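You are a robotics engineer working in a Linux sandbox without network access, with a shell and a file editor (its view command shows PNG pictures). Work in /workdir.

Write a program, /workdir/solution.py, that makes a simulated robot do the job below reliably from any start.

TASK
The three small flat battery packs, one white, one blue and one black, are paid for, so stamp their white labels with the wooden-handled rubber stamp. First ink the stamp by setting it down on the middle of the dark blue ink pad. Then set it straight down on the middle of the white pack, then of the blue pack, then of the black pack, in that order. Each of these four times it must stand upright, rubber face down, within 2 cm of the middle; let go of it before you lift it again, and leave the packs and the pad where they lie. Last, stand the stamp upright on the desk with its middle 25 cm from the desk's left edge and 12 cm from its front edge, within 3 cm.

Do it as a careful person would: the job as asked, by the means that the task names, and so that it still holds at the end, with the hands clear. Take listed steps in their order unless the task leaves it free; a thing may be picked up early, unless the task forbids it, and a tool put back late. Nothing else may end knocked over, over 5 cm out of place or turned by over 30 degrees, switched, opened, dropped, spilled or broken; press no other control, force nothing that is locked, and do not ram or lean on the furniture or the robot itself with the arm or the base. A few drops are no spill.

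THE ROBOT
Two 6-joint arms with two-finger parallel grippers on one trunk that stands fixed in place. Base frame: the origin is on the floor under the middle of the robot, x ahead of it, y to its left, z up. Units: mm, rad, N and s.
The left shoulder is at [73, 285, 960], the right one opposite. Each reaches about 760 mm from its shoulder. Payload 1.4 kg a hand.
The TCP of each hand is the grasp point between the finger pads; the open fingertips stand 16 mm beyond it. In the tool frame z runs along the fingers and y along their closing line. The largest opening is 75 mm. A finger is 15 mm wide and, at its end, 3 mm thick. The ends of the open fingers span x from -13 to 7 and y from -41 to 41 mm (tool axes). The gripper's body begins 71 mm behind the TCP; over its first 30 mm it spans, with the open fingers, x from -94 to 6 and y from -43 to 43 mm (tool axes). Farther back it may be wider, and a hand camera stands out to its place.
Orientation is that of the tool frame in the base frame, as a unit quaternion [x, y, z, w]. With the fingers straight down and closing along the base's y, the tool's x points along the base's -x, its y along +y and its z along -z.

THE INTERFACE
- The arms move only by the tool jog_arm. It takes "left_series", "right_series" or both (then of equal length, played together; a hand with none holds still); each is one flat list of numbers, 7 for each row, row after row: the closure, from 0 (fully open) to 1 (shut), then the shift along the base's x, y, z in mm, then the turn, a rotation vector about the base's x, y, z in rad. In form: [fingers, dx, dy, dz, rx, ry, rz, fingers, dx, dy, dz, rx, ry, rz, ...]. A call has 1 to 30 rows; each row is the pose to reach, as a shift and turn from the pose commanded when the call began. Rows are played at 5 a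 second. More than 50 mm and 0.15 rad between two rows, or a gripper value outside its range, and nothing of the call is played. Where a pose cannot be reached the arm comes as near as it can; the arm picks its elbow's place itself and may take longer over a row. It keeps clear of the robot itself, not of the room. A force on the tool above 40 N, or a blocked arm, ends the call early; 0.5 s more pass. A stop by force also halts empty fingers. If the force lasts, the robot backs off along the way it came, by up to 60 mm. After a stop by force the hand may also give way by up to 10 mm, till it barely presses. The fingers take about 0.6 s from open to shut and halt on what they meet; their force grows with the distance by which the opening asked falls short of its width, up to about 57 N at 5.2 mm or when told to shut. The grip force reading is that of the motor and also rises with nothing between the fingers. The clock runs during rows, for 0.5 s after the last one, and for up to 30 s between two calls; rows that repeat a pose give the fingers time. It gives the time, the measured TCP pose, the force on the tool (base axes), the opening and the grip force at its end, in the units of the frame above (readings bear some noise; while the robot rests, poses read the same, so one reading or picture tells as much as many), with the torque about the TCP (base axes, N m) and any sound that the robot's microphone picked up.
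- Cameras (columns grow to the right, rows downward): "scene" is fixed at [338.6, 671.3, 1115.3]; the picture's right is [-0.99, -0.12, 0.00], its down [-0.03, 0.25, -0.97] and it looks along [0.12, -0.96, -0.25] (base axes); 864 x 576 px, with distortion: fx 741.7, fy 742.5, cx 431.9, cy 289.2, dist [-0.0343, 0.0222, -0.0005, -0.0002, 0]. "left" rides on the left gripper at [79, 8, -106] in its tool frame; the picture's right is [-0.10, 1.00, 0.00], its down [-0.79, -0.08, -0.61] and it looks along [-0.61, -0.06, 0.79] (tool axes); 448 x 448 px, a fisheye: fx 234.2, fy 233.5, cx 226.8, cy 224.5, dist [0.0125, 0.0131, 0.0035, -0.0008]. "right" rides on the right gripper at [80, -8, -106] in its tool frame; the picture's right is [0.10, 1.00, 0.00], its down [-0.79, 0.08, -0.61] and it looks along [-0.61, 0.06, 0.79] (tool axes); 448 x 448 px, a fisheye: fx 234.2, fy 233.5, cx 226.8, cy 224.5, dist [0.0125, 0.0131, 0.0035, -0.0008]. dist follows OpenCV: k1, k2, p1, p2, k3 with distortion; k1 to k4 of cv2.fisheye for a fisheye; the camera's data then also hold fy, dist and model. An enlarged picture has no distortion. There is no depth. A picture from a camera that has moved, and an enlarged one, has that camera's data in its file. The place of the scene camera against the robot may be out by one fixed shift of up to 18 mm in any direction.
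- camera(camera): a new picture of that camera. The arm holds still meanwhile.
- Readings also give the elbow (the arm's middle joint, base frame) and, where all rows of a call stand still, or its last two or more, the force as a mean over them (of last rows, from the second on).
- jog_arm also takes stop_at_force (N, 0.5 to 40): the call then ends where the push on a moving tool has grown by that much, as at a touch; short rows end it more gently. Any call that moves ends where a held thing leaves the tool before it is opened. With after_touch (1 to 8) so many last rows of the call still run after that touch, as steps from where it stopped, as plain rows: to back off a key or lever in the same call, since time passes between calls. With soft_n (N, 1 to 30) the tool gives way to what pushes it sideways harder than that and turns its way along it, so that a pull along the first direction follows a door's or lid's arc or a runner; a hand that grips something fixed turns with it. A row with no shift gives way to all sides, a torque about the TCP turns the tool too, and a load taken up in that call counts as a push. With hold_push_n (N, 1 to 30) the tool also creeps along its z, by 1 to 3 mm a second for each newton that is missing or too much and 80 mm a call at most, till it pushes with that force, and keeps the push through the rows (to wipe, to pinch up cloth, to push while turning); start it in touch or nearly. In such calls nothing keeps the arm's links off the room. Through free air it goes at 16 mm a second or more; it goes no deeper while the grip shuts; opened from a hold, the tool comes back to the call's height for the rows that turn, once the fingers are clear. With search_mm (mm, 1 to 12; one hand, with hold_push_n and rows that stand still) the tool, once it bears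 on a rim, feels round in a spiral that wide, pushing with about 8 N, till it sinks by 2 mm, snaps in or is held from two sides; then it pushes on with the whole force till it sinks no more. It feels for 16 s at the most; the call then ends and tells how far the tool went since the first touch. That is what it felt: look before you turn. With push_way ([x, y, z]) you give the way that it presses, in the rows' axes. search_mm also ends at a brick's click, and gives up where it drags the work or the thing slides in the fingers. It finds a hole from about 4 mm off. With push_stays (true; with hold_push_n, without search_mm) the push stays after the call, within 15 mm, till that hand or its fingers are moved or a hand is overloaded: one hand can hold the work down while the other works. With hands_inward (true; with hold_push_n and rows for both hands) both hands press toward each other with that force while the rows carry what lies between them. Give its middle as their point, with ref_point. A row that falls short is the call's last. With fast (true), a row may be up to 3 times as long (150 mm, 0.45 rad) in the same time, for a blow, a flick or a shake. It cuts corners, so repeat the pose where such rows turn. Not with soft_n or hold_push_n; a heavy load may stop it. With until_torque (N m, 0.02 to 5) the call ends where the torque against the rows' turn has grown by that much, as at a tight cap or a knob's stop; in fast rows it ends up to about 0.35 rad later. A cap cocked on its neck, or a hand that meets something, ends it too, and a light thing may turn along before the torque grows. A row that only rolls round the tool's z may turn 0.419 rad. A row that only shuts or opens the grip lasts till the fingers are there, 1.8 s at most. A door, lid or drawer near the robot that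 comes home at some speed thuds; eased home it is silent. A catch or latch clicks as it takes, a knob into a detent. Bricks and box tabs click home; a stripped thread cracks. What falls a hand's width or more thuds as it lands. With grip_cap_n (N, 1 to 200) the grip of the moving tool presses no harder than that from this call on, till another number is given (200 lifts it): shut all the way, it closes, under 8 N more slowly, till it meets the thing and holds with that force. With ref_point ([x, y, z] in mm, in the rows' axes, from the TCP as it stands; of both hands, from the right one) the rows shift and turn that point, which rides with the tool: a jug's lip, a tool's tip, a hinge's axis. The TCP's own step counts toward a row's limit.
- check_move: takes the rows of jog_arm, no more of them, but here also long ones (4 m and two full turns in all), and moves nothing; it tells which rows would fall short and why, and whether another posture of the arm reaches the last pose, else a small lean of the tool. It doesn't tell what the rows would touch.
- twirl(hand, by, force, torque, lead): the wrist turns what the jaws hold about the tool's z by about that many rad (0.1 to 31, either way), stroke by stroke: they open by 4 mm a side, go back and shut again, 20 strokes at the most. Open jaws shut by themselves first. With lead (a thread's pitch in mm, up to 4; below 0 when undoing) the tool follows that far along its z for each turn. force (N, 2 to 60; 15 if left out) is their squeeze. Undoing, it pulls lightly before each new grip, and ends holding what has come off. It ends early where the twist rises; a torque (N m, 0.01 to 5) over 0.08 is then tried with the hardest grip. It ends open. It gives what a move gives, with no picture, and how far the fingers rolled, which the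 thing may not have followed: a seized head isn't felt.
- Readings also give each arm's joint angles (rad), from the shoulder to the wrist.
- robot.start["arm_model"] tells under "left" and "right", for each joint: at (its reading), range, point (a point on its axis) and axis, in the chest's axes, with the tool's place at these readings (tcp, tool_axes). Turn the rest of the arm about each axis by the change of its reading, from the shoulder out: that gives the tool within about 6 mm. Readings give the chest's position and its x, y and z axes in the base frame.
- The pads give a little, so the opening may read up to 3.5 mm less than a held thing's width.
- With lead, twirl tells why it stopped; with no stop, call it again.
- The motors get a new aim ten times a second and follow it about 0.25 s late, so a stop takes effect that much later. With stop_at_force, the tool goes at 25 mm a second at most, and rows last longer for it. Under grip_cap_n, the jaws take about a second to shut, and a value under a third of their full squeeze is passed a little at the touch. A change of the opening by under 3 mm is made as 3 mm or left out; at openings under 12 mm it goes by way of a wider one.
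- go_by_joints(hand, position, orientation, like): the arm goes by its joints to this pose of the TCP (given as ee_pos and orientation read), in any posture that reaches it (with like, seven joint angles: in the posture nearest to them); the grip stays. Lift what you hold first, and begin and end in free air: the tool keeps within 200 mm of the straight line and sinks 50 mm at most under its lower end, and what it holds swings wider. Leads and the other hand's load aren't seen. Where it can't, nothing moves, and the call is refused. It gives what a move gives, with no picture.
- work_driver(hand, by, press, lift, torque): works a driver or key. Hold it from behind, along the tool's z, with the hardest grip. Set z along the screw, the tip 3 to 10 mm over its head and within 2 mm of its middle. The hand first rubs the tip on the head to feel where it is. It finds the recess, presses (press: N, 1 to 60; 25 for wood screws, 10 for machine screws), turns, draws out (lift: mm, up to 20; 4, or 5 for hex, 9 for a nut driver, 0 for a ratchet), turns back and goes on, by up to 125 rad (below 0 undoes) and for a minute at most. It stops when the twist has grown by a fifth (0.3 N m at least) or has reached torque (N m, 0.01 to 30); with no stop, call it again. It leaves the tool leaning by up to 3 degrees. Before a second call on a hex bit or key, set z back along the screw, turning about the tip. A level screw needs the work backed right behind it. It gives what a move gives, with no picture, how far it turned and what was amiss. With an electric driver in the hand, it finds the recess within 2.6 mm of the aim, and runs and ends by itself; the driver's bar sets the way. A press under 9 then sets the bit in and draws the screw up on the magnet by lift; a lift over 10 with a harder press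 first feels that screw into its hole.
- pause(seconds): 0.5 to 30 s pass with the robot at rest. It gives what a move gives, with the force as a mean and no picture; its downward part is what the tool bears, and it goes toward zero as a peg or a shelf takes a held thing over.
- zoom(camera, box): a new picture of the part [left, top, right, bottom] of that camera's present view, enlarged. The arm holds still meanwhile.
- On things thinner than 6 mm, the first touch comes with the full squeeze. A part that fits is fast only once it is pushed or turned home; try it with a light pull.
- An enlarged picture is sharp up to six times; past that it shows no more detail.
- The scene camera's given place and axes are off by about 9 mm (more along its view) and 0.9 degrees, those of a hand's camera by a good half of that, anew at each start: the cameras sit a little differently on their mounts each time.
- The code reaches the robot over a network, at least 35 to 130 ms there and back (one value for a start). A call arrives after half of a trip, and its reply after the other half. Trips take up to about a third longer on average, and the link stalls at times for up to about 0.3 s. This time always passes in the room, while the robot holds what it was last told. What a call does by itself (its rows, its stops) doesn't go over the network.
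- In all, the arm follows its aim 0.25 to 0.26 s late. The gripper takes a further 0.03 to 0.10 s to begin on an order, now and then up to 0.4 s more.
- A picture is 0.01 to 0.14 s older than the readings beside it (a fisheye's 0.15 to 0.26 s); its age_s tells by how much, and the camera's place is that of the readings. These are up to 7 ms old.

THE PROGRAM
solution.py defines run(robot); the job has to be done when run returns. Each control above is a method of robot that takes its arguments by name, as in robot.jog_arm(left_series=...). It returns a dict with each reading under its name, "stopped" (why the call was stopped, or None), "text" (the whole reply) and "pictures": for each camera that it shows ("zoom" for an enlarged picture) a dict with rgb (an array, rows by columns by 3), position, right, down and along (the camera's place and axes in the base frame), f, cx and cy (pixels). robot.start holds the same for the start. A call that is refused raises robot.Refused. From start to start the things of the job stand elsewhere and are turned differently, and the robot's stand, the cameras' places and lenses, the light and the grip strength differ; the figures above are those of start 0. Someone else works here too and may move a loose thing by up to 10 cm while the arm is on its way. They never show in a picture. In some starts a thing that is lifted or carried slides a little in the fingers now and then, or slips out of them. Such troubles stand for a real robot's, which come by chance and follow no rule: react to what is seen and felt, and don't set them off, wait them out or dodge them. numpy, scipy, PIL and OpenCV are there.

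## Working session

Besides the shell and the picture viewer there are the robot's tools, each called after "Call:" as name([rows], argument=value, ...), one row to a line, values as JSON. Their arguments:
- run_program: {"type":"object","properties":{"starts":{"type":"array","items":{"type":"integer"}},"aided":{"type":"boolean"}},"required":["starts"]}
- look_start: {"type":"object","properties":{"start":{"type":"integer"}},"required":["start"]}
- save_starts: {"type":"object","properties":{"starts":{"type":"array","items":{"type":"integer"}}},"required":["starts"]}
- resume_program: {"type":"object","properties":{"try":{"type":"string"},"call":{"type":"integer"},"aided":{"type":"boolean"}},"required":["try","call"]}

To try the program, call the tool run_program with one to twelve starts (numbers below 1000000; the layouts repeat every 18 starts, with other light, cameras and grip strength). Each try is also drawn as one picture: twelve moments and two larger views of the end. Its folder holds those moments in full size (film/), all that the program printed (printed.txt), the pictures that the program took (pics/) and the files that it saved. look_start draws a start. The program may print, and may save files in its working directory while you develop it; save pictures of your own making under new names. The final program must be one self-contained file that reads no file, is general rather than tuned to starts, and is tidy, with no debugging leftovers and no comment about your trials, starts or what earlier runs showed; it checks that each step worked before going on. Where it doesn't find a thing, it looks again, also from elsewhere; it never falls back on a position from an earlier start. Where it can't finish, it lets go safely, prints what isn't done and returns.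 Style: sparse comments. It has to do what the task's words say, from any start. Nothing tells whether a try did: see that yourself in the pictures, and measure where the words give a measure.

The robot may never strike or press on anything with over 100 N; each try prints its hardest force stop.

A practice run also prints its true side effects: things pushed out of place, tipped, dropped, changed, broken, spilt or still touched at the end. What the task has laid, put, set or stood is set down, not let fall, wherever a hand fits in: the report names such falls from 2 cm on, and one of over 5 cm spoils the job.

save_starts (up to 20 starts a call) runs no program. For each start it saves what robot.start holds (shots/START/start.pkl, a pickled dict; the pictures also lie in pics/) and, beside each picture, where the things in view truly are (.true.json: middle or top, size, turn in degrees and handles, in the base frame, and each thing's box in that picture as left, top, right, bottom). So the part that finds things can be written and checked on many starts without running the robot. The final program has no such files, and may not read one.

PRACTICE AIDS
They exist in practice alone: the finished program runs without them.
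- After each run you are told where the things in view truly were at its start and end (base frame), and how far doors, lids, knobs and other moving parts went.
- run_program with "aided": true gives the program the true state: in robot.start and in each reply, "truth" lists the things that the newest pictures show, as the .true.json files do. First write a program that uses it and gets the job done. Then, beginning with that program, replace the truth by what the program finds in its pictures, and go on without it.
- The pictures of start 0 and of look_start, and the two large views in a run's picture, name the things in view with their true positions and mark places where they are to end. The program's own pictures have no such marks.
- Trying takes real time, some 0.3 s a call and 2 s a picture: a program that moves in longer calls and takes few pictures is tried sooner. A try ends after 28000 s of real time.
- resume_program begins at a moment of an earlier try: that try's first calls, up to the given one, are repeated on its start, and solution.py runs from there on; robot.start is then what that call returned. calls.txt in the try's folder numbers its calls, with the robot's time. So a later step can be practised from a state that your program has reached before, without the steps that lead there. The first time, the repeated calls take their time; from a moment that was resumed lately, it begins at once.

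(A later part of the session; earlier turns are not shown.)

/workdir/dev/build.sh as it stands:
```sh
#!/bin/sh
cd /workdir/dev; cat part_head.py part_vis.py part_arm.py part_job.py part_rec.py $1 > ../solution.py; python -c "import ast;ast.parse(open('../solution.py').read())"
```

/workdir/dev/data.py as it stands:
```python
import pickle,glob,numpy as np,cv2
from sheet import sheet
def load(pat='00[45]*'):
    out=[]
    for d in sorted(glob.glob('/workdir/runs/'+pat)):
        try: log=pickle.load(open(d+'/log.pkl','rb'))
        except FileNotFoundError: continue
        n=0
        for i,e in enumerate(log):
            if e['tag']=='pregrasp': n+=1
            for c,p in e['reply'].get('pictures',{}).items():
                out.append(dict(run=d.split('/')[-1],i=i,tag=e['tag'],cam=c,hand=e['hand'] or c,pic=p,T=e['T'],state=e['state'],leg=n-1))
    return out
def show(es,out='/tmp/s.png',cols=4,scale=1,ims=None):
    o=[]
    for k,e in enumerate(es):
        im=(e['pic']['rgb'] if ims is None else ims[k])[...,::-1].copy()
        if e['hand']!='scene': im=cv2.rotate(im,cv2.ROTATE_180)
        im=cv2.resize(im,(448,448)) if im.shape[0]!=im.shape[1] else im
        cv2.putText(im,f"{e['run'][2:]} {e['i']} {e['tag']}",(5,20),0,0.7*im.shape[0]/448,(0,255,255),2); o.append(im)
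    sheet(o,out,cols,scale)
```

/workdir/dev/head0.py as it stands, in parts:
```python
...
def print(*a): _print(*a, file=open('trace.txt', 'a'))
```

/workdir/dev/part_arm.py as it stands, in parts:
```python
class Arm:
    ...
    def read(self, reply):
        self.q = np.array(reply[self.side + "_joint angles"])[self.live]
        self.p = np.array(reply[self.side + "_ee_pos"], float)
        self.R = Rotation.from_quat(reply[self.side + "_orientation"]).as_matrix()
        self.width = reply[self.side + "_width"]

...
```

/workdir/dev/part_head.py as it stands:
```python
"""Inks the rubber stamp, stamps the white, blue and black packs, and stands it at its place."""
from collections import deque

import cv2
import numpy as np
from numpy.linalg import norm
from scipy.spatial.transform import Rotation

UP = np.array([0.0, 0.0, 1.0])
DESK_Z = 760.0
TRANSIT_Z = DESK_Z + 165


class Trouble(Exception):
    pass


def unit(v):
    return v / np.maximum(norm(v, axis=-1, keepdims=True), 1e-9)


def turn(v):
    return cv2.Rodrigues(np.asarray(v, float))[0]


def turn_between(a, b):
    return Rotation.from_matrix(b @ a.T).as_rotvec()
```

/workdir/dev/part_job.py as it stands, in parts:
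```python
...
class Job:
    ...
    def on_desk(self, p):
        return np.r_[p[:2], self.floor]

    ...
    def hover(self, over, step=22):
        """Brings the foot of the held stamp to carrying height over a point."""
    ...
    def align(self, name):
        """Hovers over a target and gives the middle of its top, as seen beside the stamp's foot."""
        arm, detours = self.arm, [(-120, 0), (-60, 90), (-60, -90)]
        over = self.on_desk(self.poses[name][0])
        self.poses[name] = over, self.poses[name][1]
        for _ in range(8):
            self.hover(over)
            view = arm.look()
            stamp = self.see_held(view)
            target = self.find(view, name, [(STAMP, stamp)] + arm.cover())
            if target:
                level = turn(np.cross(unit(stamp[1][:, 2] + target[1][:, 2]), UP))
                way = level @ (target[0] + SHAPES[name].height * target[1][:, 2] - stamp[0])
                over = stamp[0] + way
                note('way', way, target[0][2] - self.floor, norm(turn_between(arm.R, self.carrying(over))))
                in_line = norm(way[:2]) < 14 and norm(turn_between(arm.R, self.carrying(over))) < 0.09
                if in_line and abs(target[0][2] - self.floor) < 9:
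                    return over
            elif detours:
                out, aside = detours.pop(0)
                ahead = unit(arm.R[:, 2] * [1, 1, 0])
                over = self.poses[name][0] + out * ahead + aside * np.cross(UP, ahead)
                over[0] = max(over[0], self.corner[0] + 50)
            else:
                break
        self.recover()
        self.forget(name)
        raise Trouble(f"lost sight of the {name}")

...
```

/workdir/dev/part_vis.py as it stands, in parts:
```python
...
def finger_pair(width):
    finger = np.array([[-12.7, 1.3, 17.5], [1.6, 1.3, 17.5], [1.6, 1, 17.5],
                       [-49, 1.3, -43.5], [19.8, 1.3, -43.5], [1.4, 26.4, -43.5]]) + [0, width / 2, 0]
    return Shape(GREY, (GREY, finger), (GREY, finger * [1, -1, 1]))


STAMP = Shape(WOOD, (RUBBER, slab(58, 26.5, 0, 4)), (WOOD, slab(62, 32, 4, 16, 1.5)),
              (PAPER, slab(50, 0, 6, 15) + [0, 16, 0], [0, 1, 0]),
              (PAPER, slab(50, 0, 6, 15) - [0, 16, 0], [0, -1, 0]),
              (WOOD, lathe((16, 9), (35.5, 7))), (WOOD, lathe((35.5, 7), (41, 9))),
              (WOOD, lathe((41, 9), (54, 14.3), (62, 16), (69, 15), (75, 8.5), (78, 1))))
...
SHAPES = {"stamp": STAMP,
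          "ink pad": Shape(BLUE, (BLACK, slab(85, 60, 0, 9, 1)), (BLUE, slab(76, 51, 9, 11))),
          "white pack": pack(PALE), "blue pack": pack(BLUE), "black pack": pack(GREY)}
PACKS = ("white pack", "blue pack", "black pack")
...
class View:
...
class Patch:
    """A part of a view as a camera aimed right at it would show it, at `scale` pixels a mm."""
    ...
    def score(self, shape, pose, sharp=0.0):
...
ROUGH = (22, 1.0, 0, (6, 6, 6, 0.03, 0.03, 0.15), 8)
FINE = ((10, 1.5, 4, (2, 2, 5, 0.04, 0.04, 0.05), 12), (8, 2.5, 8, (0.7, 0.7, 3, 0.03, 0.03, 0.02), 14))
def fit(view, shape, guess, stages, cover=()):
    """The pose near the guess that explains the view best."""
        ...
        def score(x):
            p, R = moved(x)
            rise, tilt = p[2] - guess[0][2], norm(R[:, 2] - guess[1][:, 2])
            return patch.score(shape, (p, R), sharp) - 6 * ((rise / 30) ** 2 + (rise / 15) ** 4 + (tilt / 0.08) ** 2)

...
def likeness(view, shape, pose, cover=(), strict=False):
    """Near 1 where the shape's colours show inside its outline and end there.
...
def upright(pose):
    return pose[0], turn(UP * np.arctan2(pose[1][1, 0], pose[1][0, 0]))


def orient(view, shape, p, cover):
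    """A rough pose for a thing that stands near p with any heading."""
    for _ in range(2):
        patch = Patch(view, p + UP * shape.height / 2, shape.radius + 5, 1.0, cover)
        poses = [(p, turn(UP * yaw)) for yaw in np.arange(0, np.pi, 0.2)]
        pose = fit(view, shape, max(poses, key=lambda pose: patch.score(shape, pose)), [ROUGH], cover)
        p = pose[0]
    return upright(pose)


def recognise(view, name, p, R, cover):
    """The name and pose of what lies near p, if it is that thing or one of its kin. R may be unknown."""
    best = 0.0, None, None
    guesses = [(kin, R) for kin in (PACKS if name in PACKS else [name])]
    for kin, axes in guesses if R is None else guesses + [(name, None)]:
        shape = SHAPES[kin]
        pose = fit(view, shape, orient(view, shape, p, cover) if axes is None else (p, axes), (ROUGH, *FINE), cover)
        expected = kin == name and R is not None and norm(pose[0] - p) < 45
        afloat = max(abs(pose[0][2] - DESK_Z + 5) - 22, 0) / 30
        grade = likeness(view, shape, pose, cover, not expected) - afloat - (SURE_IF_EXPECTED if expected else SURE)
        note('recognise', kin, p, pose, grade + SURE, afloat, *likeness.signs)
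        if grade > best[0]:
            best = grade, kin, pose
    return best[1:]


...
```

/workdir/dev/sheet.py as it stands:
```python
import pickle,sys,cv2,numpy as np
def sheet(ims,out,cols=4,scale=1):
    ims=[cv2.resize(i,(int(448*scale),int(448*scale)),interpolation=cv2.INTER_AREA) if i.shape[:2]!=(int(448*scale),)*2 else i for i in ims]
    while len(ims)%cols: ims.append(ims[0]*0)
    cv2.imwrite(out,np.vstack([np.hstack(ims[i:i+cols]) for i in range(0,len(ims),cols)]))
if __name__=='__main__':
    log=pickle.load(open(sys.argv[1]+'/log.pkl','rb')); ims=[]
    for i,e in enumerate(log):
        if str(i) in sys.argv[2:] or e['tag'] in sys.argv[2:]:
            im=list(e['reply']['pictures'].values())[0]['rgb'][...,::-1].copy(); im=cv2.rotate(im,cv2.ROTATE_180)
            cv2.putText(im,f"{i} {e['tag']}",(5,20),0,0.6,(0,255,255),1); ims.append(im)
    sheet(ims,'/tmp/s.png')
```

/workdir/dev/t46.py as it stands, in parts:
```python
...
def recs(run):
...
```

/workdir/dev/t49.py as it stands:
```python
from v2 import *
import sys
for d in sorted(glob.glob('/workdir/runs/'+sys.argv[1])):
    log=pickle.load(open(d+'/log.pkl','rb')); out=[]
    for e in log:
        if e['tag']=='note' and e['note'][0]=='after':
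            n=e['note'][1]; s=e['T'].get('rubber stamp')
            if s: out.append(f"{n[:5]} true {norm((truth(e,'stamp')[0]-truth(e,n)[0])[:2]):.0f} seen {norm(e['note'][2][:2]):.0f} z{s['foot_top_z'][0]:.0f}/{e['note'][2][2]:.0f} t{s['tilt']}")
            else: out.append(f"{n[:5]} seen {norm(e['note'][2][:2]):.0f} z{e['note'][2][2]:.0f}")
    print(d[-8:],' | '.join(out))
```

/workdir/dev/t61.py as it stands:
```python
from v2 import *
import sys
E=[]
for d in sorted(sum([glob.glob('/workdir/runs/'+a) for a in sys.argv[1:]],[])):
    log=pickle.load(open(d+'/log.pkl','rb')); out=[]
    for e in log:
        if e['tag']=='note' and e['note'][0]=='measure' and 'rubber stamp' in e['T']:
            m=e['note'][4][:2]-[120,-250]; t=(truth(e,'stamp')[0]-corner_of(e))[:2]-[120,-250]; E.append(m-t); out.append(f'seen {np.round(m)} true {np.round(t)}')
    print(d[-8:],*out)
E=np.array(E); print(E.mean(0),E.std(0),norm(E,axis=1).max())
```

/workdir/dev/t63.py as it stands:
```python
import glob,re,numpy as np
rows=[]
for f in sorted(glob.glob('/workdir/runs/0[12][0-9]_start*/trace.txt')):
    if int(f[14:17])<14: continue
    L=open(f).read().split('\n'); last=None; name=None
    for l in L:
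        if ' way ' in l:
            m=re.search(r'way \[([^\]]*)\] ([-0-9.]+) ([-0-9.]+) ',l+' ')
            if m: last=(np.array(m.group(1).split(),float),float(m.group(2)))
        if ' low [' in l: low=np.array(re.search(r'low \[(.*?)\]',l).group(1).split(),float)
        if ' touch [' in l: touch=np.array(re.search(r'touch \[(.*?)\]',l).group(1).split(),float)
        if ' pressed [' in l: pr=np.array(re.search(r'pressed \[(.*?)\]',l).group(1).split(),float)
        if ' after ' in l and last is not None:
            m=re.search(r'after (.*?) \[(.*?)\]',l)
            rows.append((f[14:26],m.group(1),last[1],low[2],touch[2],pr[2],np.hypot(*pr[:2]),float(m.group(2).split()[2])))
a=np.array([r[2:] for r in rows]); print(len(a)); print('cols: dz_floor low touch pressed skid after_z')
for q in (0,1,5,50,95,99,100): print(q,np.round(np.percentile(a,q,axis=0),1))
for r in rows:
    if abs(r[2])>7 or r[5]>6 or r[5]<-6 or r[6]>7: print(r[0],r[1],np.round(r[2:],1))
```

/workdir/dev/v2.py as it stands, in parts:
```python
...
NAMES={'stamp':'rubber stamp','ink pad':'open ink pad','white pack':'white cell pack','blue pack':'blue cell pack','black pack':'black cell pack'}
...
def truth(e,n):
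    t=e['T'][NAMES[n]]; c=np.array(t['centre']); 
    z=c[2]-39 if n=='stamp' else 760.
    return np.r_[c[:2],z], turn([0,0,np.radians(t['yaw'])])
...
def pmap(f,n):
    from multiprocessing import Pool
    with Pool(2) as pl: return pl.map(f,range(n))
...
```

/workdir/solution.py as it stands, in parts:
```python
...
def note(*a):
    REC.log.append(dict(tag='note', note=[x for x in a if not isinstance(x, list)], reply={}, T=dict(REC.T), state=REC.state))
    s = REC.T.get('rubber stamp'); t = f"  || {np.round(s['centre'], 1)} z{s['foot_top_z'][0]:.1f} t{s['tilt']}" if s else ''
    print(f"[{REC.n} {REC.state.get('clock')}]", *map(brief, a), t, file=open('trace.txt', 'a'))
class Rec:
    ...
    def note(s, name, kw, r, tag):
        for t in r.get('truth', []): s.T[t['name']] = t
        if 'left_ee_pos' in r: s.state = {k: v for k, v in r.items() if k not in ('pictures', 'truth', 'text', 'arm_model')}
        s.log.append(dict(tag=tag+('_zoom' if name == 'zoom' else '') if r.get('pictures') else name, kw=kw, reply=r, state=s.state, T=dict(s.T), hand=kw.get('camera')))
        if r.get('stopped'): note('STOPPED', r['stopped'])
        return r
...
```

View /tmp/s.png

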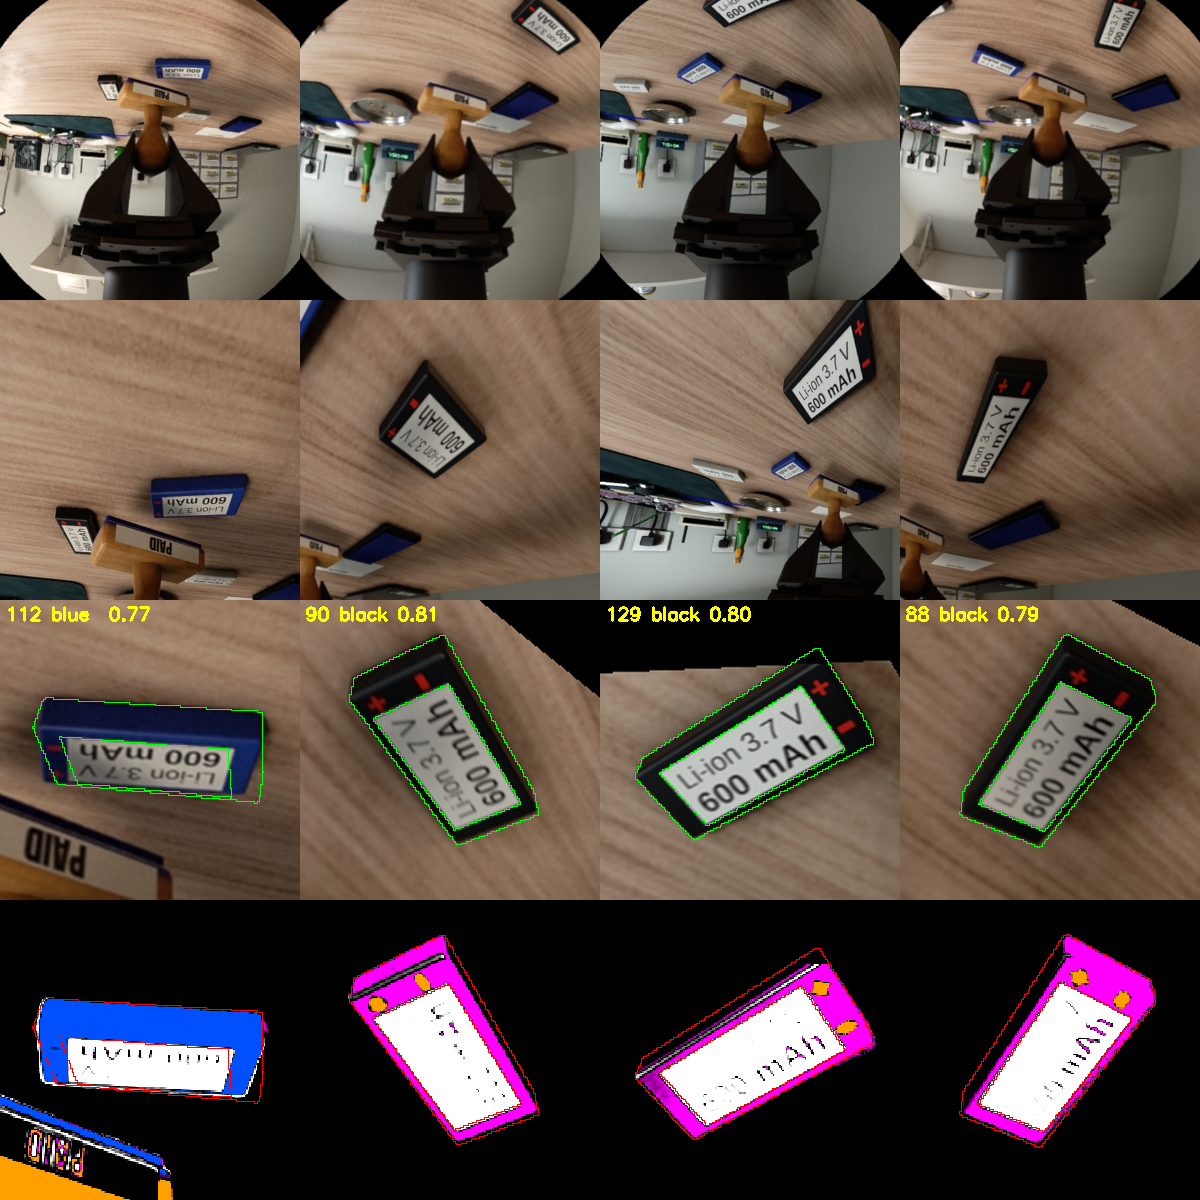

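```bash
cd /workdir/dev; cat > t67.py <<'E'
from v2 import *
import v2,sys
v2.note=lambda *a:None
C=[c for c in pickle.load(open('hov.pkl','rb')) if abs(c['dyaw'])<12 and (c['name']=='ink pad' or c['n']%3==0)]
def orient2(view, shape, p, cover):
    patch = Patch(view, p + UP * shape.height / 2, shape.radius + 22, 1.0, cover)
    poses = [fit(view, shape, (p, turn(UP * yaw)), [ROUGH], cover) for yaw in np.arange(0, 3, np.pi / 4)]
    return upright(max(poses, key=lambda pose: patch.score(shape, pose)))
def one(i):
    c=C[i]; r=np.random.default_rng(i); v=View(c['pic'],c['shift']); sh=SHAPES[c['name']]; out=[]
    cover=[(STAMP,c['stamp']),(finger_pair(29),c['tp'])]
    a=r.uniform(0,6.28); p=c['pose'][0]+r.uniform(5,25)*np.array([np.cos(a),np.sin(a),0])+UP*r.normal(0,3)
    R=turn(UP*r.uniform(0,3.14))
    for g in ((p,R),orient(v,sh,p,cover),orient2(v,sh,p,cover)):
        q=fit(v,sh,g,(ROUGH,*FINE),cover); out.append((norm(q[0]-c['pose'][0]),likeness(v,sh,q,cover),q[0][2]-c['pose'][0][2],norm((q[0]-c['pose'][0])[:2])))
    return out
if __name__=='__main__':
    o=np.array(pmap(one,len(C))); pad=np.array([c['name']=='ink pad' for c in C])
    for nm,m in (('pad',pad),('pack',~pad)):
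        x=o[m]; print(nm,len(x),'bad',(x[:,:,0]>6).sum(0))
        for ks in ([0,1],[0,2]):
            b=np.array([y[ks][y[ks,1].argmax()] for y in x]); print('  best of',ks,(b[:,0]>6).sum(),np.round(b[b[:,0]>6],2).tolist())
E
time python t67.py
```

```text
pad 54 bad [13 14  2]
  best of [0, 1] 5 [[27.84, 0.51, -15.17, 23.34], [7.22, 0.64, 3.67, 6.21], [9.58, 0.79, 4.8, 8.29], [41.12, 0.71, -35.66, 20.47], [10.59, 0.8, 2.06, 10.38]]
  best of [0, 2] 1 [[9.92, 0.79, 4.95, 8.6]]
pack 57 bad [9 8 2]
  best of [0, 1] 4 [[11.76, 0.83, 4.94, 10.67], [6.64, 0.91, -1.86, 6.37], [6.16, 0.68, -2.88, 5.45], [8.53, 0.9, -6.54, 5.48]]
  best of [0, 2] 3 [[14.98, 0.82, 6.26, 13.61], [6.16, 0.68, -2.88, 5.45], [8.53, 0.9, -6.54, 5.48]]
real	0m58.700s
user	1m52.308s
sys	0m1.959s
```

```bash
cd /workdir/dev; for f in t40 t51 t55 t58; do echo "== $f"; cat $f.py; done; cat data.py | head -30
```

```text
== t40
from t27 import *
import t30,v2
NOTES=[]
v2.note=lambda *a: NOTES.append(a)
H=[c for c in t30.C if c['tag']=='align_zoom']
def one(k):
    NOTES.clear()
    if k<len(C):
        c=C[k]; tp=tool(c); v=View(c['pic'],-tp[1]@c['mount']); cover=[(finger_pair(75),tp)] if c['name']!='stamp' else ()
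        r=recognise(v,c['name'],c['p'],None,cover)
    else:
        c=H[k-len(C)]; v,cover=t30.setup(c); r=recognise(v,c['name'],*c['guess'],cover)
    return r,list(NOTES)
if __name__=='__main__':
    pickle.dump(pmap(one,len(C)+len(H)),open('/tmp/o40.pkl','wb'))
== t51
from t46 import *
import v2
NOTES=[]
v2.note=lambda *a: NOTES.append(a)
A=[]
for d in sorted(glob.glob('/workdir/runs/01[79]_*')):
    r=d.split('/')[-1]
    for c in recs(r):
        if c['name']=='white pack' and c['tag']=='survey_zoom' and all(NAMES[n] in c['T'] for n in PACKS):
            ds={n:norm((truth(c,n)[0]-c['p'])[:2]) for n in PACKS}; c['who']=min(ds,key=ds.get); c['run']=r
            if ds[c['who']]<55: A.append(c)
def one(k):
    c=A[k]; NOTES.clear(); recognise(View(c['pic'],c['shift']),'white pack',c['p'],None,[(finger_pair(75),c['tp'])]); return [n[4] for n in NOTES]
if __name__=='__main__':
    O=pmap(one,len(A)); m=[]
    for c,o in zip(A,O):
        k=PACKS.index(c['who']); m.append((o[k],max(x for i,x in enumerate(o) if i!=k)))
        if m[-1][0]<0.55 or m[-1][0]-m[-1][1]<0.3: print(c['run'],c['n'],c['hand'],c['who'],np.round(o,2))
    print(len(A),np.round(np.percentile(m,[0,10,50,90,100],axis=0),2).T)
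== t55
from t46 import *
import v2,sys
NOTES=[]
v2.note=lambda *a: NOTES.append(a)
A=pickle.load(open('/tmp/stamps.pkl','rb'))
good=[c for c in A if c['tilt']<3 and c['err']<45 and c['grade']>0.2 and abs(c['pose'][0][2]-765)<30 and c['tag']!='measure_place_zoom']
hard=[c for c in good if c['grade']<0.75]; S=hard+[c for c in good if c['grade']>=0.75][::5]
neg=[c for c in A if c['tilt']>60 or c['err']>70 and c['grade']>-0.3]
def one(k):
    c=(S+neg)[k]; v=View(c['pic'],c['shift']); rng=np.random.default_rng(k); out=[]
    if k>=len(S):
        NOTES.clear(); recognise(v,'stamp',c['p'],None,()); return [NOTES[0]]
    p,R=upright(c['pose'])
    for g in((p,R),(p+np.r_[rng.normal(0,12,2),rng.normal(0,4)],turn(UP*rng.normal(0,.2))@R),(p+np.r_[rng.normal(0,15,2),0],None)):
        NOTES.clear(); recognise(v,'stamp',*g,()); out.append(NOTES[0])
    return out
if __name__=='__main__':
    O=pmap(one,len(S)+len(neg)); pickle.dump(O,open(f'/tmp/o55{sys.argv[1]}.pkl','wb'))
    lk=lambda n:n[4]-(0.12 if n[4]>min(n[6:])-n[5]+1e-9 else 0)
    G=np.array([[n[4] for n in o] for o in O[:len(S)]]); D=np.array([[norm(n[3][0]+61*n[3][1][:,2]-o[0][3][0]-61*o[0][3][1][:,2]) for n in o[1:]] for o in O[:len(S)]])
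    print(len(S),len(hard),'grades',np.round(np.percentile(G,[0,2,10,50],axis=0),2).T.tolist(),'dev',np.round(np.percentile(D,[50,90,98,100],axis=0),1).T.tolist())
    for c,g,d,o in zip(S,G,D,O):
        if g.min()<0.45 or d.max()>12: print(c['run'][4:],c['n'],c['tag'],np.round(g,2),np.round(d),round(norm(c['pose'][0]-c['pic']['position'])),round(norm(c['pose'][0]-o[0][3][0])))
    print('lying',np.round(sorted(o[0][4] for c,o in zip(neg,O[len(S):]) if c['tilt']>60 and c['err']<70)[::-1][:25],2))
    print('false',np.round(sorted(o[0][4] for c,o in zip(neg,O[len(S):]) if c['err']>=70)[::-1][:15],2))
== t58
from t46 import *
H=[]
for d in sorted(glob.glob('/workdir/runs/01[679]_*')+glob.glob('/workdir/runs/021_*')):
    log=pickle.load(open(d+'/log.pkl','rb')); mounts={}
    for i,e in enumerate(log):
        if i and e['reply'].get('pictures'):
            z=e
        if e['tag']=='note':
            x=e['note']
            if x[0]=='mount': mounts[x[1]]=x[2]
            if x[0]=='recognise' and x[1]=='stamp': tp=tl(z['state'],z['hand']); g=(x[3][0]-tp[0])@tp[1],tp[1].T@x[3][1]
            if x[0]=='held':
                tp=tl(z['state'],z['hand']); H.append(dict(run=d.split('/')[-1],i=i,pic=z['reply']['pictures'][z['hand']],shift=-tp[1]@mounts[z['hand']],tp=tp,guess=(tp[0]+tp[1]@g[0],tp[1]@g[1]),old=x[1],w=x[4]))
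def one(k):
    c=H[k]; v=View(c['pic'],c['shift']); pose=fit(v,STAMP,c['guess'],(ROUGH,*FINE)); cover=[(finger_pair(c['w']),c['tp'])]
    a=likeness(v,STAMP,pose,()); sa=likeness.signs; b=likeness(v,STAMP,pose,cover); sb=likeness.signs
    return [c['old'],a,sa[1],sa[2],b,sb[1],sb[2],norm(pose[0]-c['guess'][0]),np.degrees(norm(pose[1][:,2]-c['guess'][1][:,2]))]
if __name__=='__main__':
    R=np.array(pmap(one,len(H))); print(len(R)); print(np.round(np.percentile(R,[0,2,10,50,90,98,100],axis=0),2))
    for c,r in zip(H,R):
        if r[4]<0.42 or r[7]>5: print(c['run'],c['i'],np.round(r,2))
import pickle,glob,numpy as np,cv2
from sheet import sheet
def load(pat='00[45]*'):
    out=[]
    for d in sorted(glob.glob('/workdir/runs/'+pat)):
        try: log=pickle.load(open(d+'/log.pkl','rb'))
        except FileNotFoundError: continue
        n=0
        for i,e in enumerate(log):
            if e['tag']=='pregrasp': n+=1
            for c,p in e['reply'].get('pictures',{}).items():
                out.append(dict(run=d.split('/')[-1],i=i,tag=e['tag'],cam=c,hand=e['hand'] or c,pic=p,T=e['T'],state=e['state'],leg=n-1))
    return out
def show(es,out='/tmp/s.png',cols=4,scale=1,ims=None):
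    o=[]
    for k,e in enumerate(es):
        im=(e['pic']['rgb'] if ims is None else ims[k])[...,::-1].copy()
        if e['hand']!='scene': im=cv2.rotate(im,cv2.ROTATE_180)
        im=cv2.resize(im,(448,448)) if im.shape[0]!=im.shape[1] else im
        cv2.putText(im,f"{e['run'][2:]} {e['i']} {e['tag']}",(5,20),0,0.7*im.shape[0]/448,(0,255,255),2); o.append(im)
    sheet(o,out,cols,scale)
```

```bash
cd /workdir/dev; cat > t68.py <<'E'
# far-range comparison of two orient versions on all logged survey inspections
from t46 import *
import v2,sys
NOTES=[]
v2.note=lambda *a: NOTES.append(a)
old=v2.orient
def orient2(view, shape, p, cover):
    patch = Patch(view, p + UP * shape.height / 2, shape.radius + 22, 1.0, cover)
    poses = [fit(view, shape, (p, turn(UP * yaw)), [ROUGH], cover) for yaw in np.arange(0, 3, np.pi / 4)]
    return upright(max(poses, key=lambda pose: patch.score(shape, pose)))
A=[]
for d in sorted(glob.glob('/workdir/runs/01[79]_*')+glob.glob('/workdir/runs/022_*')):
    r=d.split('/')[-1]
    for c in recs(r):
        if c['name'] in ('white pack','stamp','ink pad') and c['tag']=='survey_zoom' and all(NAMES[n] in c['T'] for n in SHAPES):
            kin=PACKS if c['name']=='white pack' else [c['name']]
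            ds={n:norm((truth(c,n)[0]-c['p'])[:2]) for n in kin}; c['who']=min(ds,key=ds.get); c['run']=r
            if ds[c['who']]>55: c['who']=None
            A.append(c)
def one(k):
    c=A[k]; out=[]
    for f in (old,orient2):
        v2.orient=f; NOTES.clear(); recognise(View(c['pic'],c['shift']),c['name'],c['p'],None,[(finger_pair(75),c['tp'])]); out.append({n[1]:(n[4],n[3]) for n in NOTES})
    return out
if __name__=='__main__':
    O=pmap(one,len(A)); pickle.dump(O,open('/tmp/o68.pkl','wb'))
    for j in (0,1):
        for kind in ('stamp','ink pad','white pack'):
            pos=[(o[j][c['who']][0],max([x[0] for n,x in o[j].items() if n!=c['who']]+[-1])) for c,o in zip(A,O) if c['who'] and c['name']==kind]
            neg=[max(x[0] for x in o[j].values()) for c,o in zip(A,O) if not c['who'] and c['name']==kind]
            pos=np.array(pos); print(j,kind,len(pos),'low',np.round(np.sort(pos[:,0])[:5],2),'med',round(np.median(pos[:,0]),2),'margin',np.round(np.sort(pos[:,0]-pos[:,1])[:5],2),'neg',len(neg),np.round(sorted(neg)[::-1][:5],2))
E
time python t68.py
```

```text
0 stamp 45 low [-1.5  -1.45 -1.44 -1.38 -0.78] med 0.69 margin [-0.5  -0.45 -0.44 -0.38  0.22] neg 4 [-0.85 -0.85 -0.85 -0.87]
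0 ink pad 20 low [0.77 0.78 0.78 0.79 0.79] med 0.83 margin [1.77 1.78 1.78 1.79 1.79] neg 0 []
0 white pack 79 low [-0.81  0.06  0.43  0.43  0.54] med 0.81 margin [-0.99  0.02  0.15  0.17  0.31] neg 31 [ 0.32  0.28 -0.03 -0.1  -0.14]
1 stamp 45 low [-0.7  -0.39 -0.36 -0.26 -0.24] med 0.73 margin [0.3  0.61 0.64 0.74 0.76] neg 4 [-0.85 -0.85 -0.85 -0.85]
1 ink pad 20 low [0.77 0.77 0.78 0.79 0.8 ] med 0.83 margin [1.77 1.77 1.78 1.79 1.8 ] neg 0 []
1 white pack 79 low [-0.33  0.07  0.42  0.43  0.54] med 0.81 margin [-0.51  0.03  0.15  0.15  0.28] neg 31 [ 0.25  0.09 -0.04 -0.1  -0.1 ]
real	2m5.398s
user	4m4.184s
sys	0m0.917s
```

```bash
cd /workdir/dev; python - <<'E'
s=open('part_vis.py').read()
old=s[s.index('def orient('):s.index('def recognise(')]
new='''def orient(view, shape, p, cover):
    """A rough pose for a thing that stands near p with any heading."""
    patch = Patch(view, p + UP * shape.height / 2, shape.radius + 22, 1.0, cover)
    poses = [fit(view, shape, (p, turn(UP * k * np.pi / 4)), [ROUGH], cover) for k in range(4)]
    return upright(max(poses, key=lambda pose: patch.score(shape, pose)))


'''
open('part_vis.py','w').write(s.replace(old,new))
s=open('part_job.py').read()
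old='''        over = self.on_desk(self.poses[name][0])
        self.poses[name] = over, self.poses[name][1]
        for _ in range(8):
            self.hover(over)
'''
new='''        over = self.poses[name][0]
        for _ in range(8):
            self.poses[name] = self.on_desk(self.poses[name][0]), self.poses[name][1]
            self.hover(over)
'''
assert old in s
open('part_job.py','w').write(s.replace(old,new))
E
./build.sh tail5.py
```

```text
(no output)
```

Call:
run_program(starts=[425,422,427,428,429,430,431,432], aided=true)

```text
start 425: the program ran to its end; ended at 198 s after 159 calls; force stops 0; side effects: none; picture: runs/023_start425/film.png
truly, at the start (base frame, mm): rubber stamp middle [508.0, -117.0, 799.0], turned -90.0 degrees; open ink pad middle [615.0, -33.0, 765.0], turned -176.0 degrees; white cell pack middle [599.0, -153.0, 765.0], turned 94.0 degrees; blue cell pack middle [484.0, -217.0, 765.0], turned -73.0 degrees; black cell pack middle [545.0, -292.0, 765.0], turned -173.0 degrees; repair desk middle [790.0, -450.0, 380.0], turned -90.0 degrees; brass screw middle [703.0, -230.0, 775.0], turned 94.0 degrees; brass screw middle [704.0, -212.0, 775.0], turned -156.0 degrees; screw dish middle [715.0, -215.0, 772.0], turned -90.0 degrees; repair card middle [710.0, -20.0, 760.0], turned -86.0 degrees; brass screw middle [726.0, -201.0, 775.0], turned -106.0 degrees; brass screw middle [728.0, -218.0, 775.0], turned -36.0 degrees
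truly, at the end (base frame, mm): rubber stamp middle [512.0, 94.0, 799.0], turned -72.0 degrees; open ink pad middle [615.0, -33.0, 765.0], turned -176.0 degrees; white cell pack middle [599.0, -153.0, 765.0], turned 94.0 degrees; blue cell pack middle [484.0, -217.0, 765.0], turned -73.0 degrees; black cell pack middle [545.0, -292.0, 765.0], turned -173.0 degrees; repair desk middle [790.0, -450.0, 380.0], turned -90.0 degrees
truly, parts that move: parts scale tare button slides from 0 (shut) to 2 (open) mm: -0 at the start, -0 to -0 on the way, -0 at the end; charge key slides from 0 (shut) to 2 (open) mm: -0 at the start, -0 to -0 on the way, -0 at the end
Done: find the desk's corner
Setback: the stamp is not where it was
Done: set the stamp on the ink pad
Done: set the stamp on the white pack
Done: set the stamp on the blue pack
Done: set the stamp on the black pack
Done: stand the stamp at its place

start 422: the program ran to its end; ended at 231 s after 186 calls; force stops 0; side effects: none; picture: runs/023_start422/film.png
truly, at the start (base frame, mm): rubber stamp middle [554.0, 84.0, 799.0], turned -90.0 degrees; open ink pad middle [656.0, 1.0, 765.0], turned -63.0 degrees; white cell pack middle [543.0, -60.0, 765.0], turned -122.0 degrees; blue cell pack middle [670.0, -267.0, 765.0], turned -74.0 degrees; black cell pack middle [531.0, -148.0, 765.0], turned 107.0 degrees; repair desk middle [840.0, -400.0, 380.0], turned -90.0 degrees
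truly, at the end (base frame, mm): rubber stamp middle [562.0, 140.0, 799.0], turned -83.0 degrees; open ink pad middle [656.0, 1.0, 765.0], turned -63.0 degrees; white cell pack middle [544.0, -60.0, 765.0], turned -122.0 degrees; blue cell pack middle [670.0, -267.0, 765.0], turned -74.0 degrees; black cell pack middle [532.0, -148.0, 765.0], turned 107.0 degrees; repair desk middle [840.0, -400.0, 380.0], turned -90.0 degrees
truly, parts that move: parts scale tare button slides from 0 (shut) to 2 (open) mm: -0 at the start, -0 to -0 on the way, -0 at the end; charge key slides from 0 (shut) to 2 (open) mm: -0 at the start, -0 to -0 on the way, -0 at the end; left trigger turns from 0 (shut) to 18 (open) degrees: -0 at the start, -0 to -0 on the way, -0 at the end
Done: find the desk's corner
Setback: the stamp is not where it was
Done: set the stamp on the ink pad
Done: set the stamp on the white pack
Done: set the stamp on the blue pack
Done: set the stamp on the black pack
Done: stand the stamp at its place

start 427: the program ran to its end; ended at 274 s after 213 calls; force stops 0; side effects: none; picture: runs/023_start427/film.png
truly, at the start (base frame, mm): rubber stamp middle [586.0, -106.0, 799.0], turned -90.0 degrees; open ink pad middle [622.0, -30.0, 765.0], turned 1.0 degrees; white cell pack middle [552.0, -281.0, 765.0], turned -11.0 degrees; blue cell pack middle [505.0, -183.0, 765.0], turned -29.0 degrees; black cell pack middle [517.0, -100.0, 765.0], turned -92.0 degrees; repair desk middle [790.0, -450.0, 380.0], turned -90.0 degrees; brass screw middle [703.0, -230.0, 775.0], turned 94.0 degrees; brass screw middle [704.0, -212.0, 775.0], turned -156.0 degrees; screw dish middle [715.0, -215.0, 772.0], turned -90.0 degrees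; brass screw middle [726.0, -201.0, 775.0], turned -106.0 degrees; brass screw middle [728.0, -218.0, 775.0], turned -36.0 degrees
truly, at the end (base frame, mm): rubber stamp middle [514.0, 104.0, 799.0], turned -67.0 degrees; open ink pad middle [622.0, -30.0, 765.0], turned 1.0 degrees; white cell pack middle [553.0, -281.0, 765.0], turned -11.0 degrees; blue cell pack middle [505.0, -183.0, 765.0], turned -29.0 degrees; black cell pack middle [517.0, -100.0, 765.0], turned -92.0 degrees; repair desk middle [790.0, -450.0, 380.0], turned -90.0 degrees
truly, parts that move: parts scale tare button slides from 0 (shut) to 2 (open) mm: -0 at the start, -0 to -0 on the way, -0 at the end; middle middle spares cabinet drawer slides from 0 (shut) to 125 (open) mm: 0 at the start, 0 to 0 on the way, 0 at the end; middle right spares cabinet drawer slides from 0 (shut) to 125 (open) mm: 0 at the start, 0 to 0 on the way, 0 at the end; charge key slides from 0 (shut) to 2 (open) mm: -0 at the start, -0 to -0 on the way, -0 at the end
Done: find the desk's corner
Setback: the stamp is not where it was
Done: set the stamp on the ink pad
Done: set the stamp on the white pack
Done: set the stamp on the blue pack
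Done: set the stamp on the black pack
Done: stand the stamp at its place

start 428: the program ran to its end; ended at 269 s after 219 calls; force stops 0; side effects: none; picture: runs/023_start428/film.png
truly, at the start (base frame, mm): rubber stamp middle [440.0, 96.0, 799.0], turned -90.0 degrees; open ink pad middle [542.0, -34.0, 765.0], turned 152.0 degrees; white cell pack middle [575.0, -144.0, 765.0], turned 104.0 degrees; blue cell pack middle [620.0, -223.0, 765.0], turned -51.0 degrees; black cell pack middle [427.0, -48.0, 765.0], turned -47.0 degrees; repair desk middle [790.0, -400.0, 380.0], turned -90.0 degrees; screw dish middle [715.0, -165.0, 772.0], turned -90.0 degrees
truly, at the end (base frame, mm): rubber stamp middle [518.0, 151.0, 799.0], turned -77.0 degrees; open ink pad middle [542.0, -34.0, 765.0], turned 152.0 degrees; white cell pack middle [575.0, -144.0, 765.0], turned 104.0 degrees; blue cell pack middle [620.0, -223.0, 765.0], turned -51.0 degrees; black cell pack middle [427.0, -48.0, 765.0], turned -47.0 degrees; repair desk middle [790.0, -400.0, 380.0], turned -90.0 degrees
truly, parts that move: parts scale tare button slides from 0 (shut) to 2 (open) mm: -0 at the start, -0 to -0 on the way, -0 at the end; charge key slides from 0 (shut) to 2 (open) mm: -0 at the start, -0 to -0 on the way, -0 at the end; inner thumbstick turns from 0 (shut) to 22 (open) degrees: 0 at the start, 0 to 0 on the way, 0 at the end; gold reset button slides from 0 (shut) to 1 (open) mm: -0 at the start, -0 to -0 on the way, -0 at the end; left paddle microswitch button slides from 0 (shut) to 1 (open) mm: -0 at the start, -0 to -0 on the way, -0 at the end
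Done: find the desk's corner
Setback: the stamp is not where it was
Done: set the stamp on the ink pad
Done: set the stamp on the white pack
Done: set the stamp on the blue pack
Done: set the stamp on the black pack
Done: stand the stamp at its place

start 429: the program ran to its end; ended at 334 s after 267 calls; force stops 0; side effects: none; picture: runs/023_start429/film.png
truly, at the start (base frame, mm): rubber stamp middle [582.0, 47.0, 799.0], turned -90.0 degrees; open ink pad middle [664.0, 13.0, 765.0], turned 127.0 degrees; white cell pack middle [553.0, -27.0, 765.0], turned -89.0 degrees; blue cell pack middle [582.0, -148.0, 765.0], turned 58.0 degrees; black cell pack middle [514.0, -225.0, 765.0], turned 178.0 degrees; repair desk middle [840.0, -350.0, 380.0], turned -90.0 degrees; brass screw middle [754.0, -112.0, 775.0], turned -156.0 degrees; screw dish middle [765.0, -115.0, 772.0], turned -90.0 degrees
truly, at the end (base frame, mm): rubber stamp middle [566.0, 199.0, 799.0], turned -71.0 degrees; open ink pad middle [664.0, 13.0, 765.0], turned 127.0 degrees; white cell pack middle [553.0, -27.0, 765.0], turned -89.0 degrees; blue cell pack middle [582.0, -148.0, 765.0], turned 58.0 degrees; black cell pack middle [515.0, -225.0, 765.0], turned 178.0 degrees; repair desk middle [840.0, -350.0, 380.0], turned -90.0 degrees
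truly, parts that move: parts scale tare button slides from 0 (shut) to 2 (open) mm: -0 at the start, -0 to -0 on the way, -0 at the end; outer thumbstick turns from 0 (shut) to 22 (open) degrees: 0 at the start, 0 to 0 on the way, 0 at the end; right trigger turns from 0 (shut) to 18 (open) degrees: -0 at the start, -0 to -0 on the way, -0 at the end; charge key slides from 0 (shut) to 2 (open) mm: -0 at the start, -0 to -0 on the way, -0 at the end
Done: find the desk's corner
Setback: the stamp is not where it was
Setback: the place is out of this arm's reach
Done: set the stamp on the ink pad
Done: set the stamp on the white pack
Done: set the stamp on the blue pack
Done: set the stamp on the black pack
Done: stand the stamp at its place

start 430: the program ran to its end; ended at 250 s after 184 calls; force stops 0; side effects: none; picture: runs/023_start430/film.png
truly, at the start (base frame, mm): rubber stamp middle [579.0, -50.0, 799.0], turned -90.0 degrees; open ink pad middle [657.0, -84.0, 765.0], turned 67.0 degrees; white cell pack middle [697.0, -330.0, 765.0], turned -177.0 degrees; blue cell pack middle [611.0, -355.0, 765.0], turned 18.0 degrees; black cell pack middle [543.0, -145.0, 765.0], turned -5.0 degrees; repair desk middle [840.0, -450.0, 380.0], turned -90.0 degrees
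truly, at the end (base frame, mm): rubber stamp middle [572.0, 91.0, 799.0], turned -77.0 degrees; open ink pad middle [657.0, -84.0, 765.0], turned 67.0 degrees; white cell pack middle [697.0, -330.0, 765.0], turned -177.0 degrees; blue cell pack middle [611.0, -355.0, 765.0], turned 18.0 degrees; black cell pack middle [543.0, -145.0, 765.0], turned -5.0 degrees; repair desk middle [840.0, -450.0, 380.0], turned -90.0 degrees
truly, parts that move: parts scale tare button slides from 0 (shut) to 2 (open) mm: -0 at the start, -0 to -0 on the way, -0 at the end; left trigger turns from 0 (shut) to 18 (open) degrees: -0 at the start, -0 to -0 on the way, -0 at the end; charge key slides from 0 (shut) to 2 (open) mm: -0 at the start, -0 to -0 on the way, -0 at the end; inner thumbstick turns from 0 (shut) to 22 (open) degrees: 0 at the start, 0 to 0 on the way, 0 at the end
Done: find the desk's corner
Setback: the stamp is not where it was
Done: set the stamp on the ink pad
Done: set the stamp on the white pack
Done: set the stamp on the blue pack
Done: set the stamp on the black pack
Done: stand the stamp at its place

start 431: the program ran to its end; ended at 225 s after 185 calls; force stops 0; side effects: none; picture: runs/023_start431/film.png
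truly, at the start (base frame, mm): rubber stamp middle [513.0, -23.0, 799.0], turned -90.0 degrees; open ink pad middle [647.0, -24.0, 765.0], turned 69.0 degrees; white cell pack middle [588.0, -338.0, 765.0], turned -47.0 degrees; blue cell pack middle [504.0, -287.0, 765.0], turned 84.0 degrees; black cell pack middle [531.0, -165.0, 765.0], turned -123.0 degrees; repair desk middle [840.0, -450.0, 380.0], turned -90.0 degrees
truly, at the end (base frame, mm): rubber stamp middle [572.0, 107.0, 799.0], turned -78.0 degrees; open ink pad middle [647.0, -24.0, 765.0], turned 69.0 degrees; white cell pack middle [588.0, -338.0, 765.0], turned -47.0 degrees; blue cell pack middle [504.0, -287.0, 765.0], turned 84.0 degrees; black cell pack middle [531.0, -165.0, 765.0], turned -123.0 degrees; repair desk middle [840.0, -450.0, 380.0], turned -90.0 degrees
truly, parts that move: parts scale tare button slides from 0 (shut) to 2 (open) mm: -0 at the start, -0 to -0 on the way, -0 at the end; charge key slides from 0 (shut) to 2 (open) mm: -0 at the start, -0 to -0 on the way, -0 at the end; inner thumbstick turns from 0 (shut) to 22 (open) degrees: 0 at the start, 0 to 0 on the way, 0 at the end
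Done: find the desk's corner
Setback: the stamp is not where it was
Done: set the stamp on the ink pad
Done: set the stamp on the white pack
Done: set the stamp on the blue pack
Done: set the stamp on the black pack
Done: stand the stamp at its place

start 432: the program ran to its end; ended at 203 s after 157 calls; force stops 0; side effects: none; picture: runs/023_start432/film.png
truly, at the start (base frame, mm): rubber stamp middle [483.0, -208.0, 799.0], turned -90.0 degrees; open ink pad middle [598.0, -33.0, 765.0], turned -90.0 degrees; white cell pack middle [632.0, -334.0, 765.0], turned 75.0 degrees; blue cell pack middle [567.0, -311.0, 765.0], turned 124.0 degrees; black cell pack middle [454.0, -286.0, 765.0], turned -10.0 degrees; repair desk middle [790.0, -450.0, 380.0], turned -90.0 degrees; brass screw middle [703.0, -230.0, 775.0], turned 94.0 degrees; brass screw middle [704.0, -212.0, 775.0], turned -156.0 degrees; screw dish middle [715.0, -215.0, 772.0], turned -90.0 degrees; brass screw middle [728.0, -218.0, 775.0], turned -36.0 degrees
truly, at the end (base frame, mm): rubber stamp middle [522.0, 91.0, 799.0], turned -60.0 degrees; open ink pad middle [598.0, -33.0, 765.0], turned -90.0 degrees; white cell pack middle [632.0, -334.0, 765.0], turned 75.0 degrees; blue cell pack middle [568.0, -311.0, 765.0], turned 124.0 degrees; black cell pack middle [456.0, -286.0, 765.0], turned -10.0 degrees; repair desk middle [790.0, -450.0, 380.0], turned -90.0 degrees
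truly, parts that move: parts scale tare button slides from 0 (shut) to 2 (open) mm: -0 at the start, -0 to -0 on the way, -0 at the end; charge key slides from 0 (shut) to 2 (open) mm: -0 at the start, -0 to -0 on the way, -0 at the end
Done: find the desk's corner
Done: set the stamp on the ink pad
Done: set the stamp on the white pack
Done: set the stamp on the blue pack
Done: set the stamp on the black pack
Done: stand the stamp at its place
```

```bash
cd /workdir/dev; python t49.py '023_*'; python t63.py; python t61.py '023_*'
```

```text
start422 ink p true 3 seen 6 z771/10 t0 | white true 3 seen 3 z770/9 t0 | blue  true 1 seen 2 z770/7 t0 | black true 4 seen 0 z770/6 t0
start425 ink p true 4 seen 6 z771/13 t0 | white true 3 seen 1 z770/9 t0 | blue  true 3 seen 1 z770/9 t0 | black true 1 seen 9 z770/11 t0
start427 ink p true 8 seen 3 z771/16 t0 | white true 4 seen 2 z770/13 t0 | blue  true 2 seen 2 z770/12 t0 | black true 1 seen 3 z770/11 t0
start428 ink p true 1 seen 2 z771/11 t0 | white true 3 seen 2 z770/7 t0 | blue  true 1 seen 3 z770/9 t0 | black true 2 seen 1 z770/9 t0
start429 ink p true 5 seen 5 z771/15 t0 | white true 4 seen 2 z770/8 t0 | blue  true 4 seen 3 z770/12 t0 | black true 3 seen 1 z770/14 t0
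start430 ink p true 4 seen 4 z771/12 t0 | white true 1 seen 2 z770/8 t0 | blue  true 1 seen 1 z770/10 t0 | black true 4 seen 5 z770/10 t0
start431 ink p true 5 seen 5 z771/12 t0 | white true 4 seen 3 z770/8 t0 | blue  true 4 seen 3 z770/7 t0 | black true 1 seen 2 z770/10 t0
start432 ink p true 1 seen 1 z771/11 t0 | white true 3 seen 1 z770/8 t0 | blue  true 2 seen 4 z770/11 t0 | black true 8 seen 3 z770/15 t0
152
cols: dz_floor low touch pressed skid after_z
0 [-14.2   0.3  -2.6  -4.3   0.8   4.8]
1 [-5.9  3.  -1.6 -1.7  0.9  6.5]
5 [-4.6  5.3 -1.  -0.9  1.2  7.1]
50 [-0.8  6.3  0.6  0.6  2.9 10.2]
95 [ 1.9  8.   4.3  5.   6.  15. ]
99 [ 3.7  8.4  5.4  5.7  6.8 16.6]
100 [ 4.1 16.7 16.5 18.1 12.4 27.7]
022_start425 ink pad [-14.2  16.7  16.5  18.1  12.4  27.7]
start422 seen [-7. -9.] true [ -8. -10.]
start425 seen [-9. -4.] true [-8. -6.]
start427 seen [  8. -15.] true [  7. -14.] seen [-5.  4.] true [-6.  4.]
start428 seen [-9. 15.] true [-10.  12.] seen [-1.  5.] true [-2.  1.]
start429 seen [-4.  0.] true [-4. -1.]
start430 seen [-15.  19.] true [-9.  9.] seen [-1. -2.] true [ 2. -9.]
start431 seen [4. 2.] true [2. 7.]
start432 seen [  5. -11.] true [ 2. -9.]
[-0.08590769  1.89607498] [2.46505581 4.05428284] 12.086150970763239
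```

```bash
cd /workdir/dev; cat > final.py <<'E'
import re,ast
parts=[open(f'/workdir/dev/part_{n}.py').read().strip('\n') for n in ('head','vis','arm','job')]
s='\n\n\n'.join(parts)+'\n'
s=''.join(l for l in s.splitlines(True) if not l.strip().startswith(('note(','likeness.signs')))
ast.parse(s); open('/workdir/solution.py','w').write(s)
print(len(s.splitlines()),'lines; long:',[i+1 for i,l in enumerate(s.splitlines()) if len(l)>120])
E
python final.py; python -m pyflakes ../solution.py 2>&1 | head; python -m pycodestyle --max-line-length=120 ../solution.py 2>&1 | head; grep -n "note\|signs\b" ../solution.py; grep -n "#" ../solution.py
```

```text
794 lines; long: []
python3.13: No module named pyflakes
python3.13: No module named pycodestyle
246:    A pack must bear lettering. Strictly judged, it must show its red signs too, and clutter counts against it.
255:    signs = [mean(agreed, (image > 0) & (image < PAPER)), mean(agreed, image == shape.cue)]
258:        signs.append(2 * mean(cv2.dilate(np.maximum(*patch.edges), disk(1)) > 0.35, outline) - 0.85)
262:        signs.append(10 * mean(1 - rgb.mean(2) / np.maximum(paper, 1), label) - 0.1)
265:            signs.append(np.sum(r - g - np.maximum(g - b, 0) > 5 + 0.07 * g) / 40)
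268:    return min(signs) - mean(shown[shape.cue] + 0.25 * strict * shown[[WOOD, BLUE, GREY]].max(0), halo)
516:        """Zooms in on a place; if one of these things of a kind lies there, notes its pose."""
30:# Colours of the parts of things; each has a map of evidence in a picture.
218:# Stages of a fit: margin, scale, weight of edges, spread of the search, rounds.
342:        # How far the command leads each joint that turns forward or backward.
498:        self.grip = self.plumb = None  # in the tool frame: the stamp's pose, and the vertical
499:        self.floor = DESK_Z  # the desk's height as the holding arm reads it
500:        self.support = 0.0  # the height of what the stamp stands on
```

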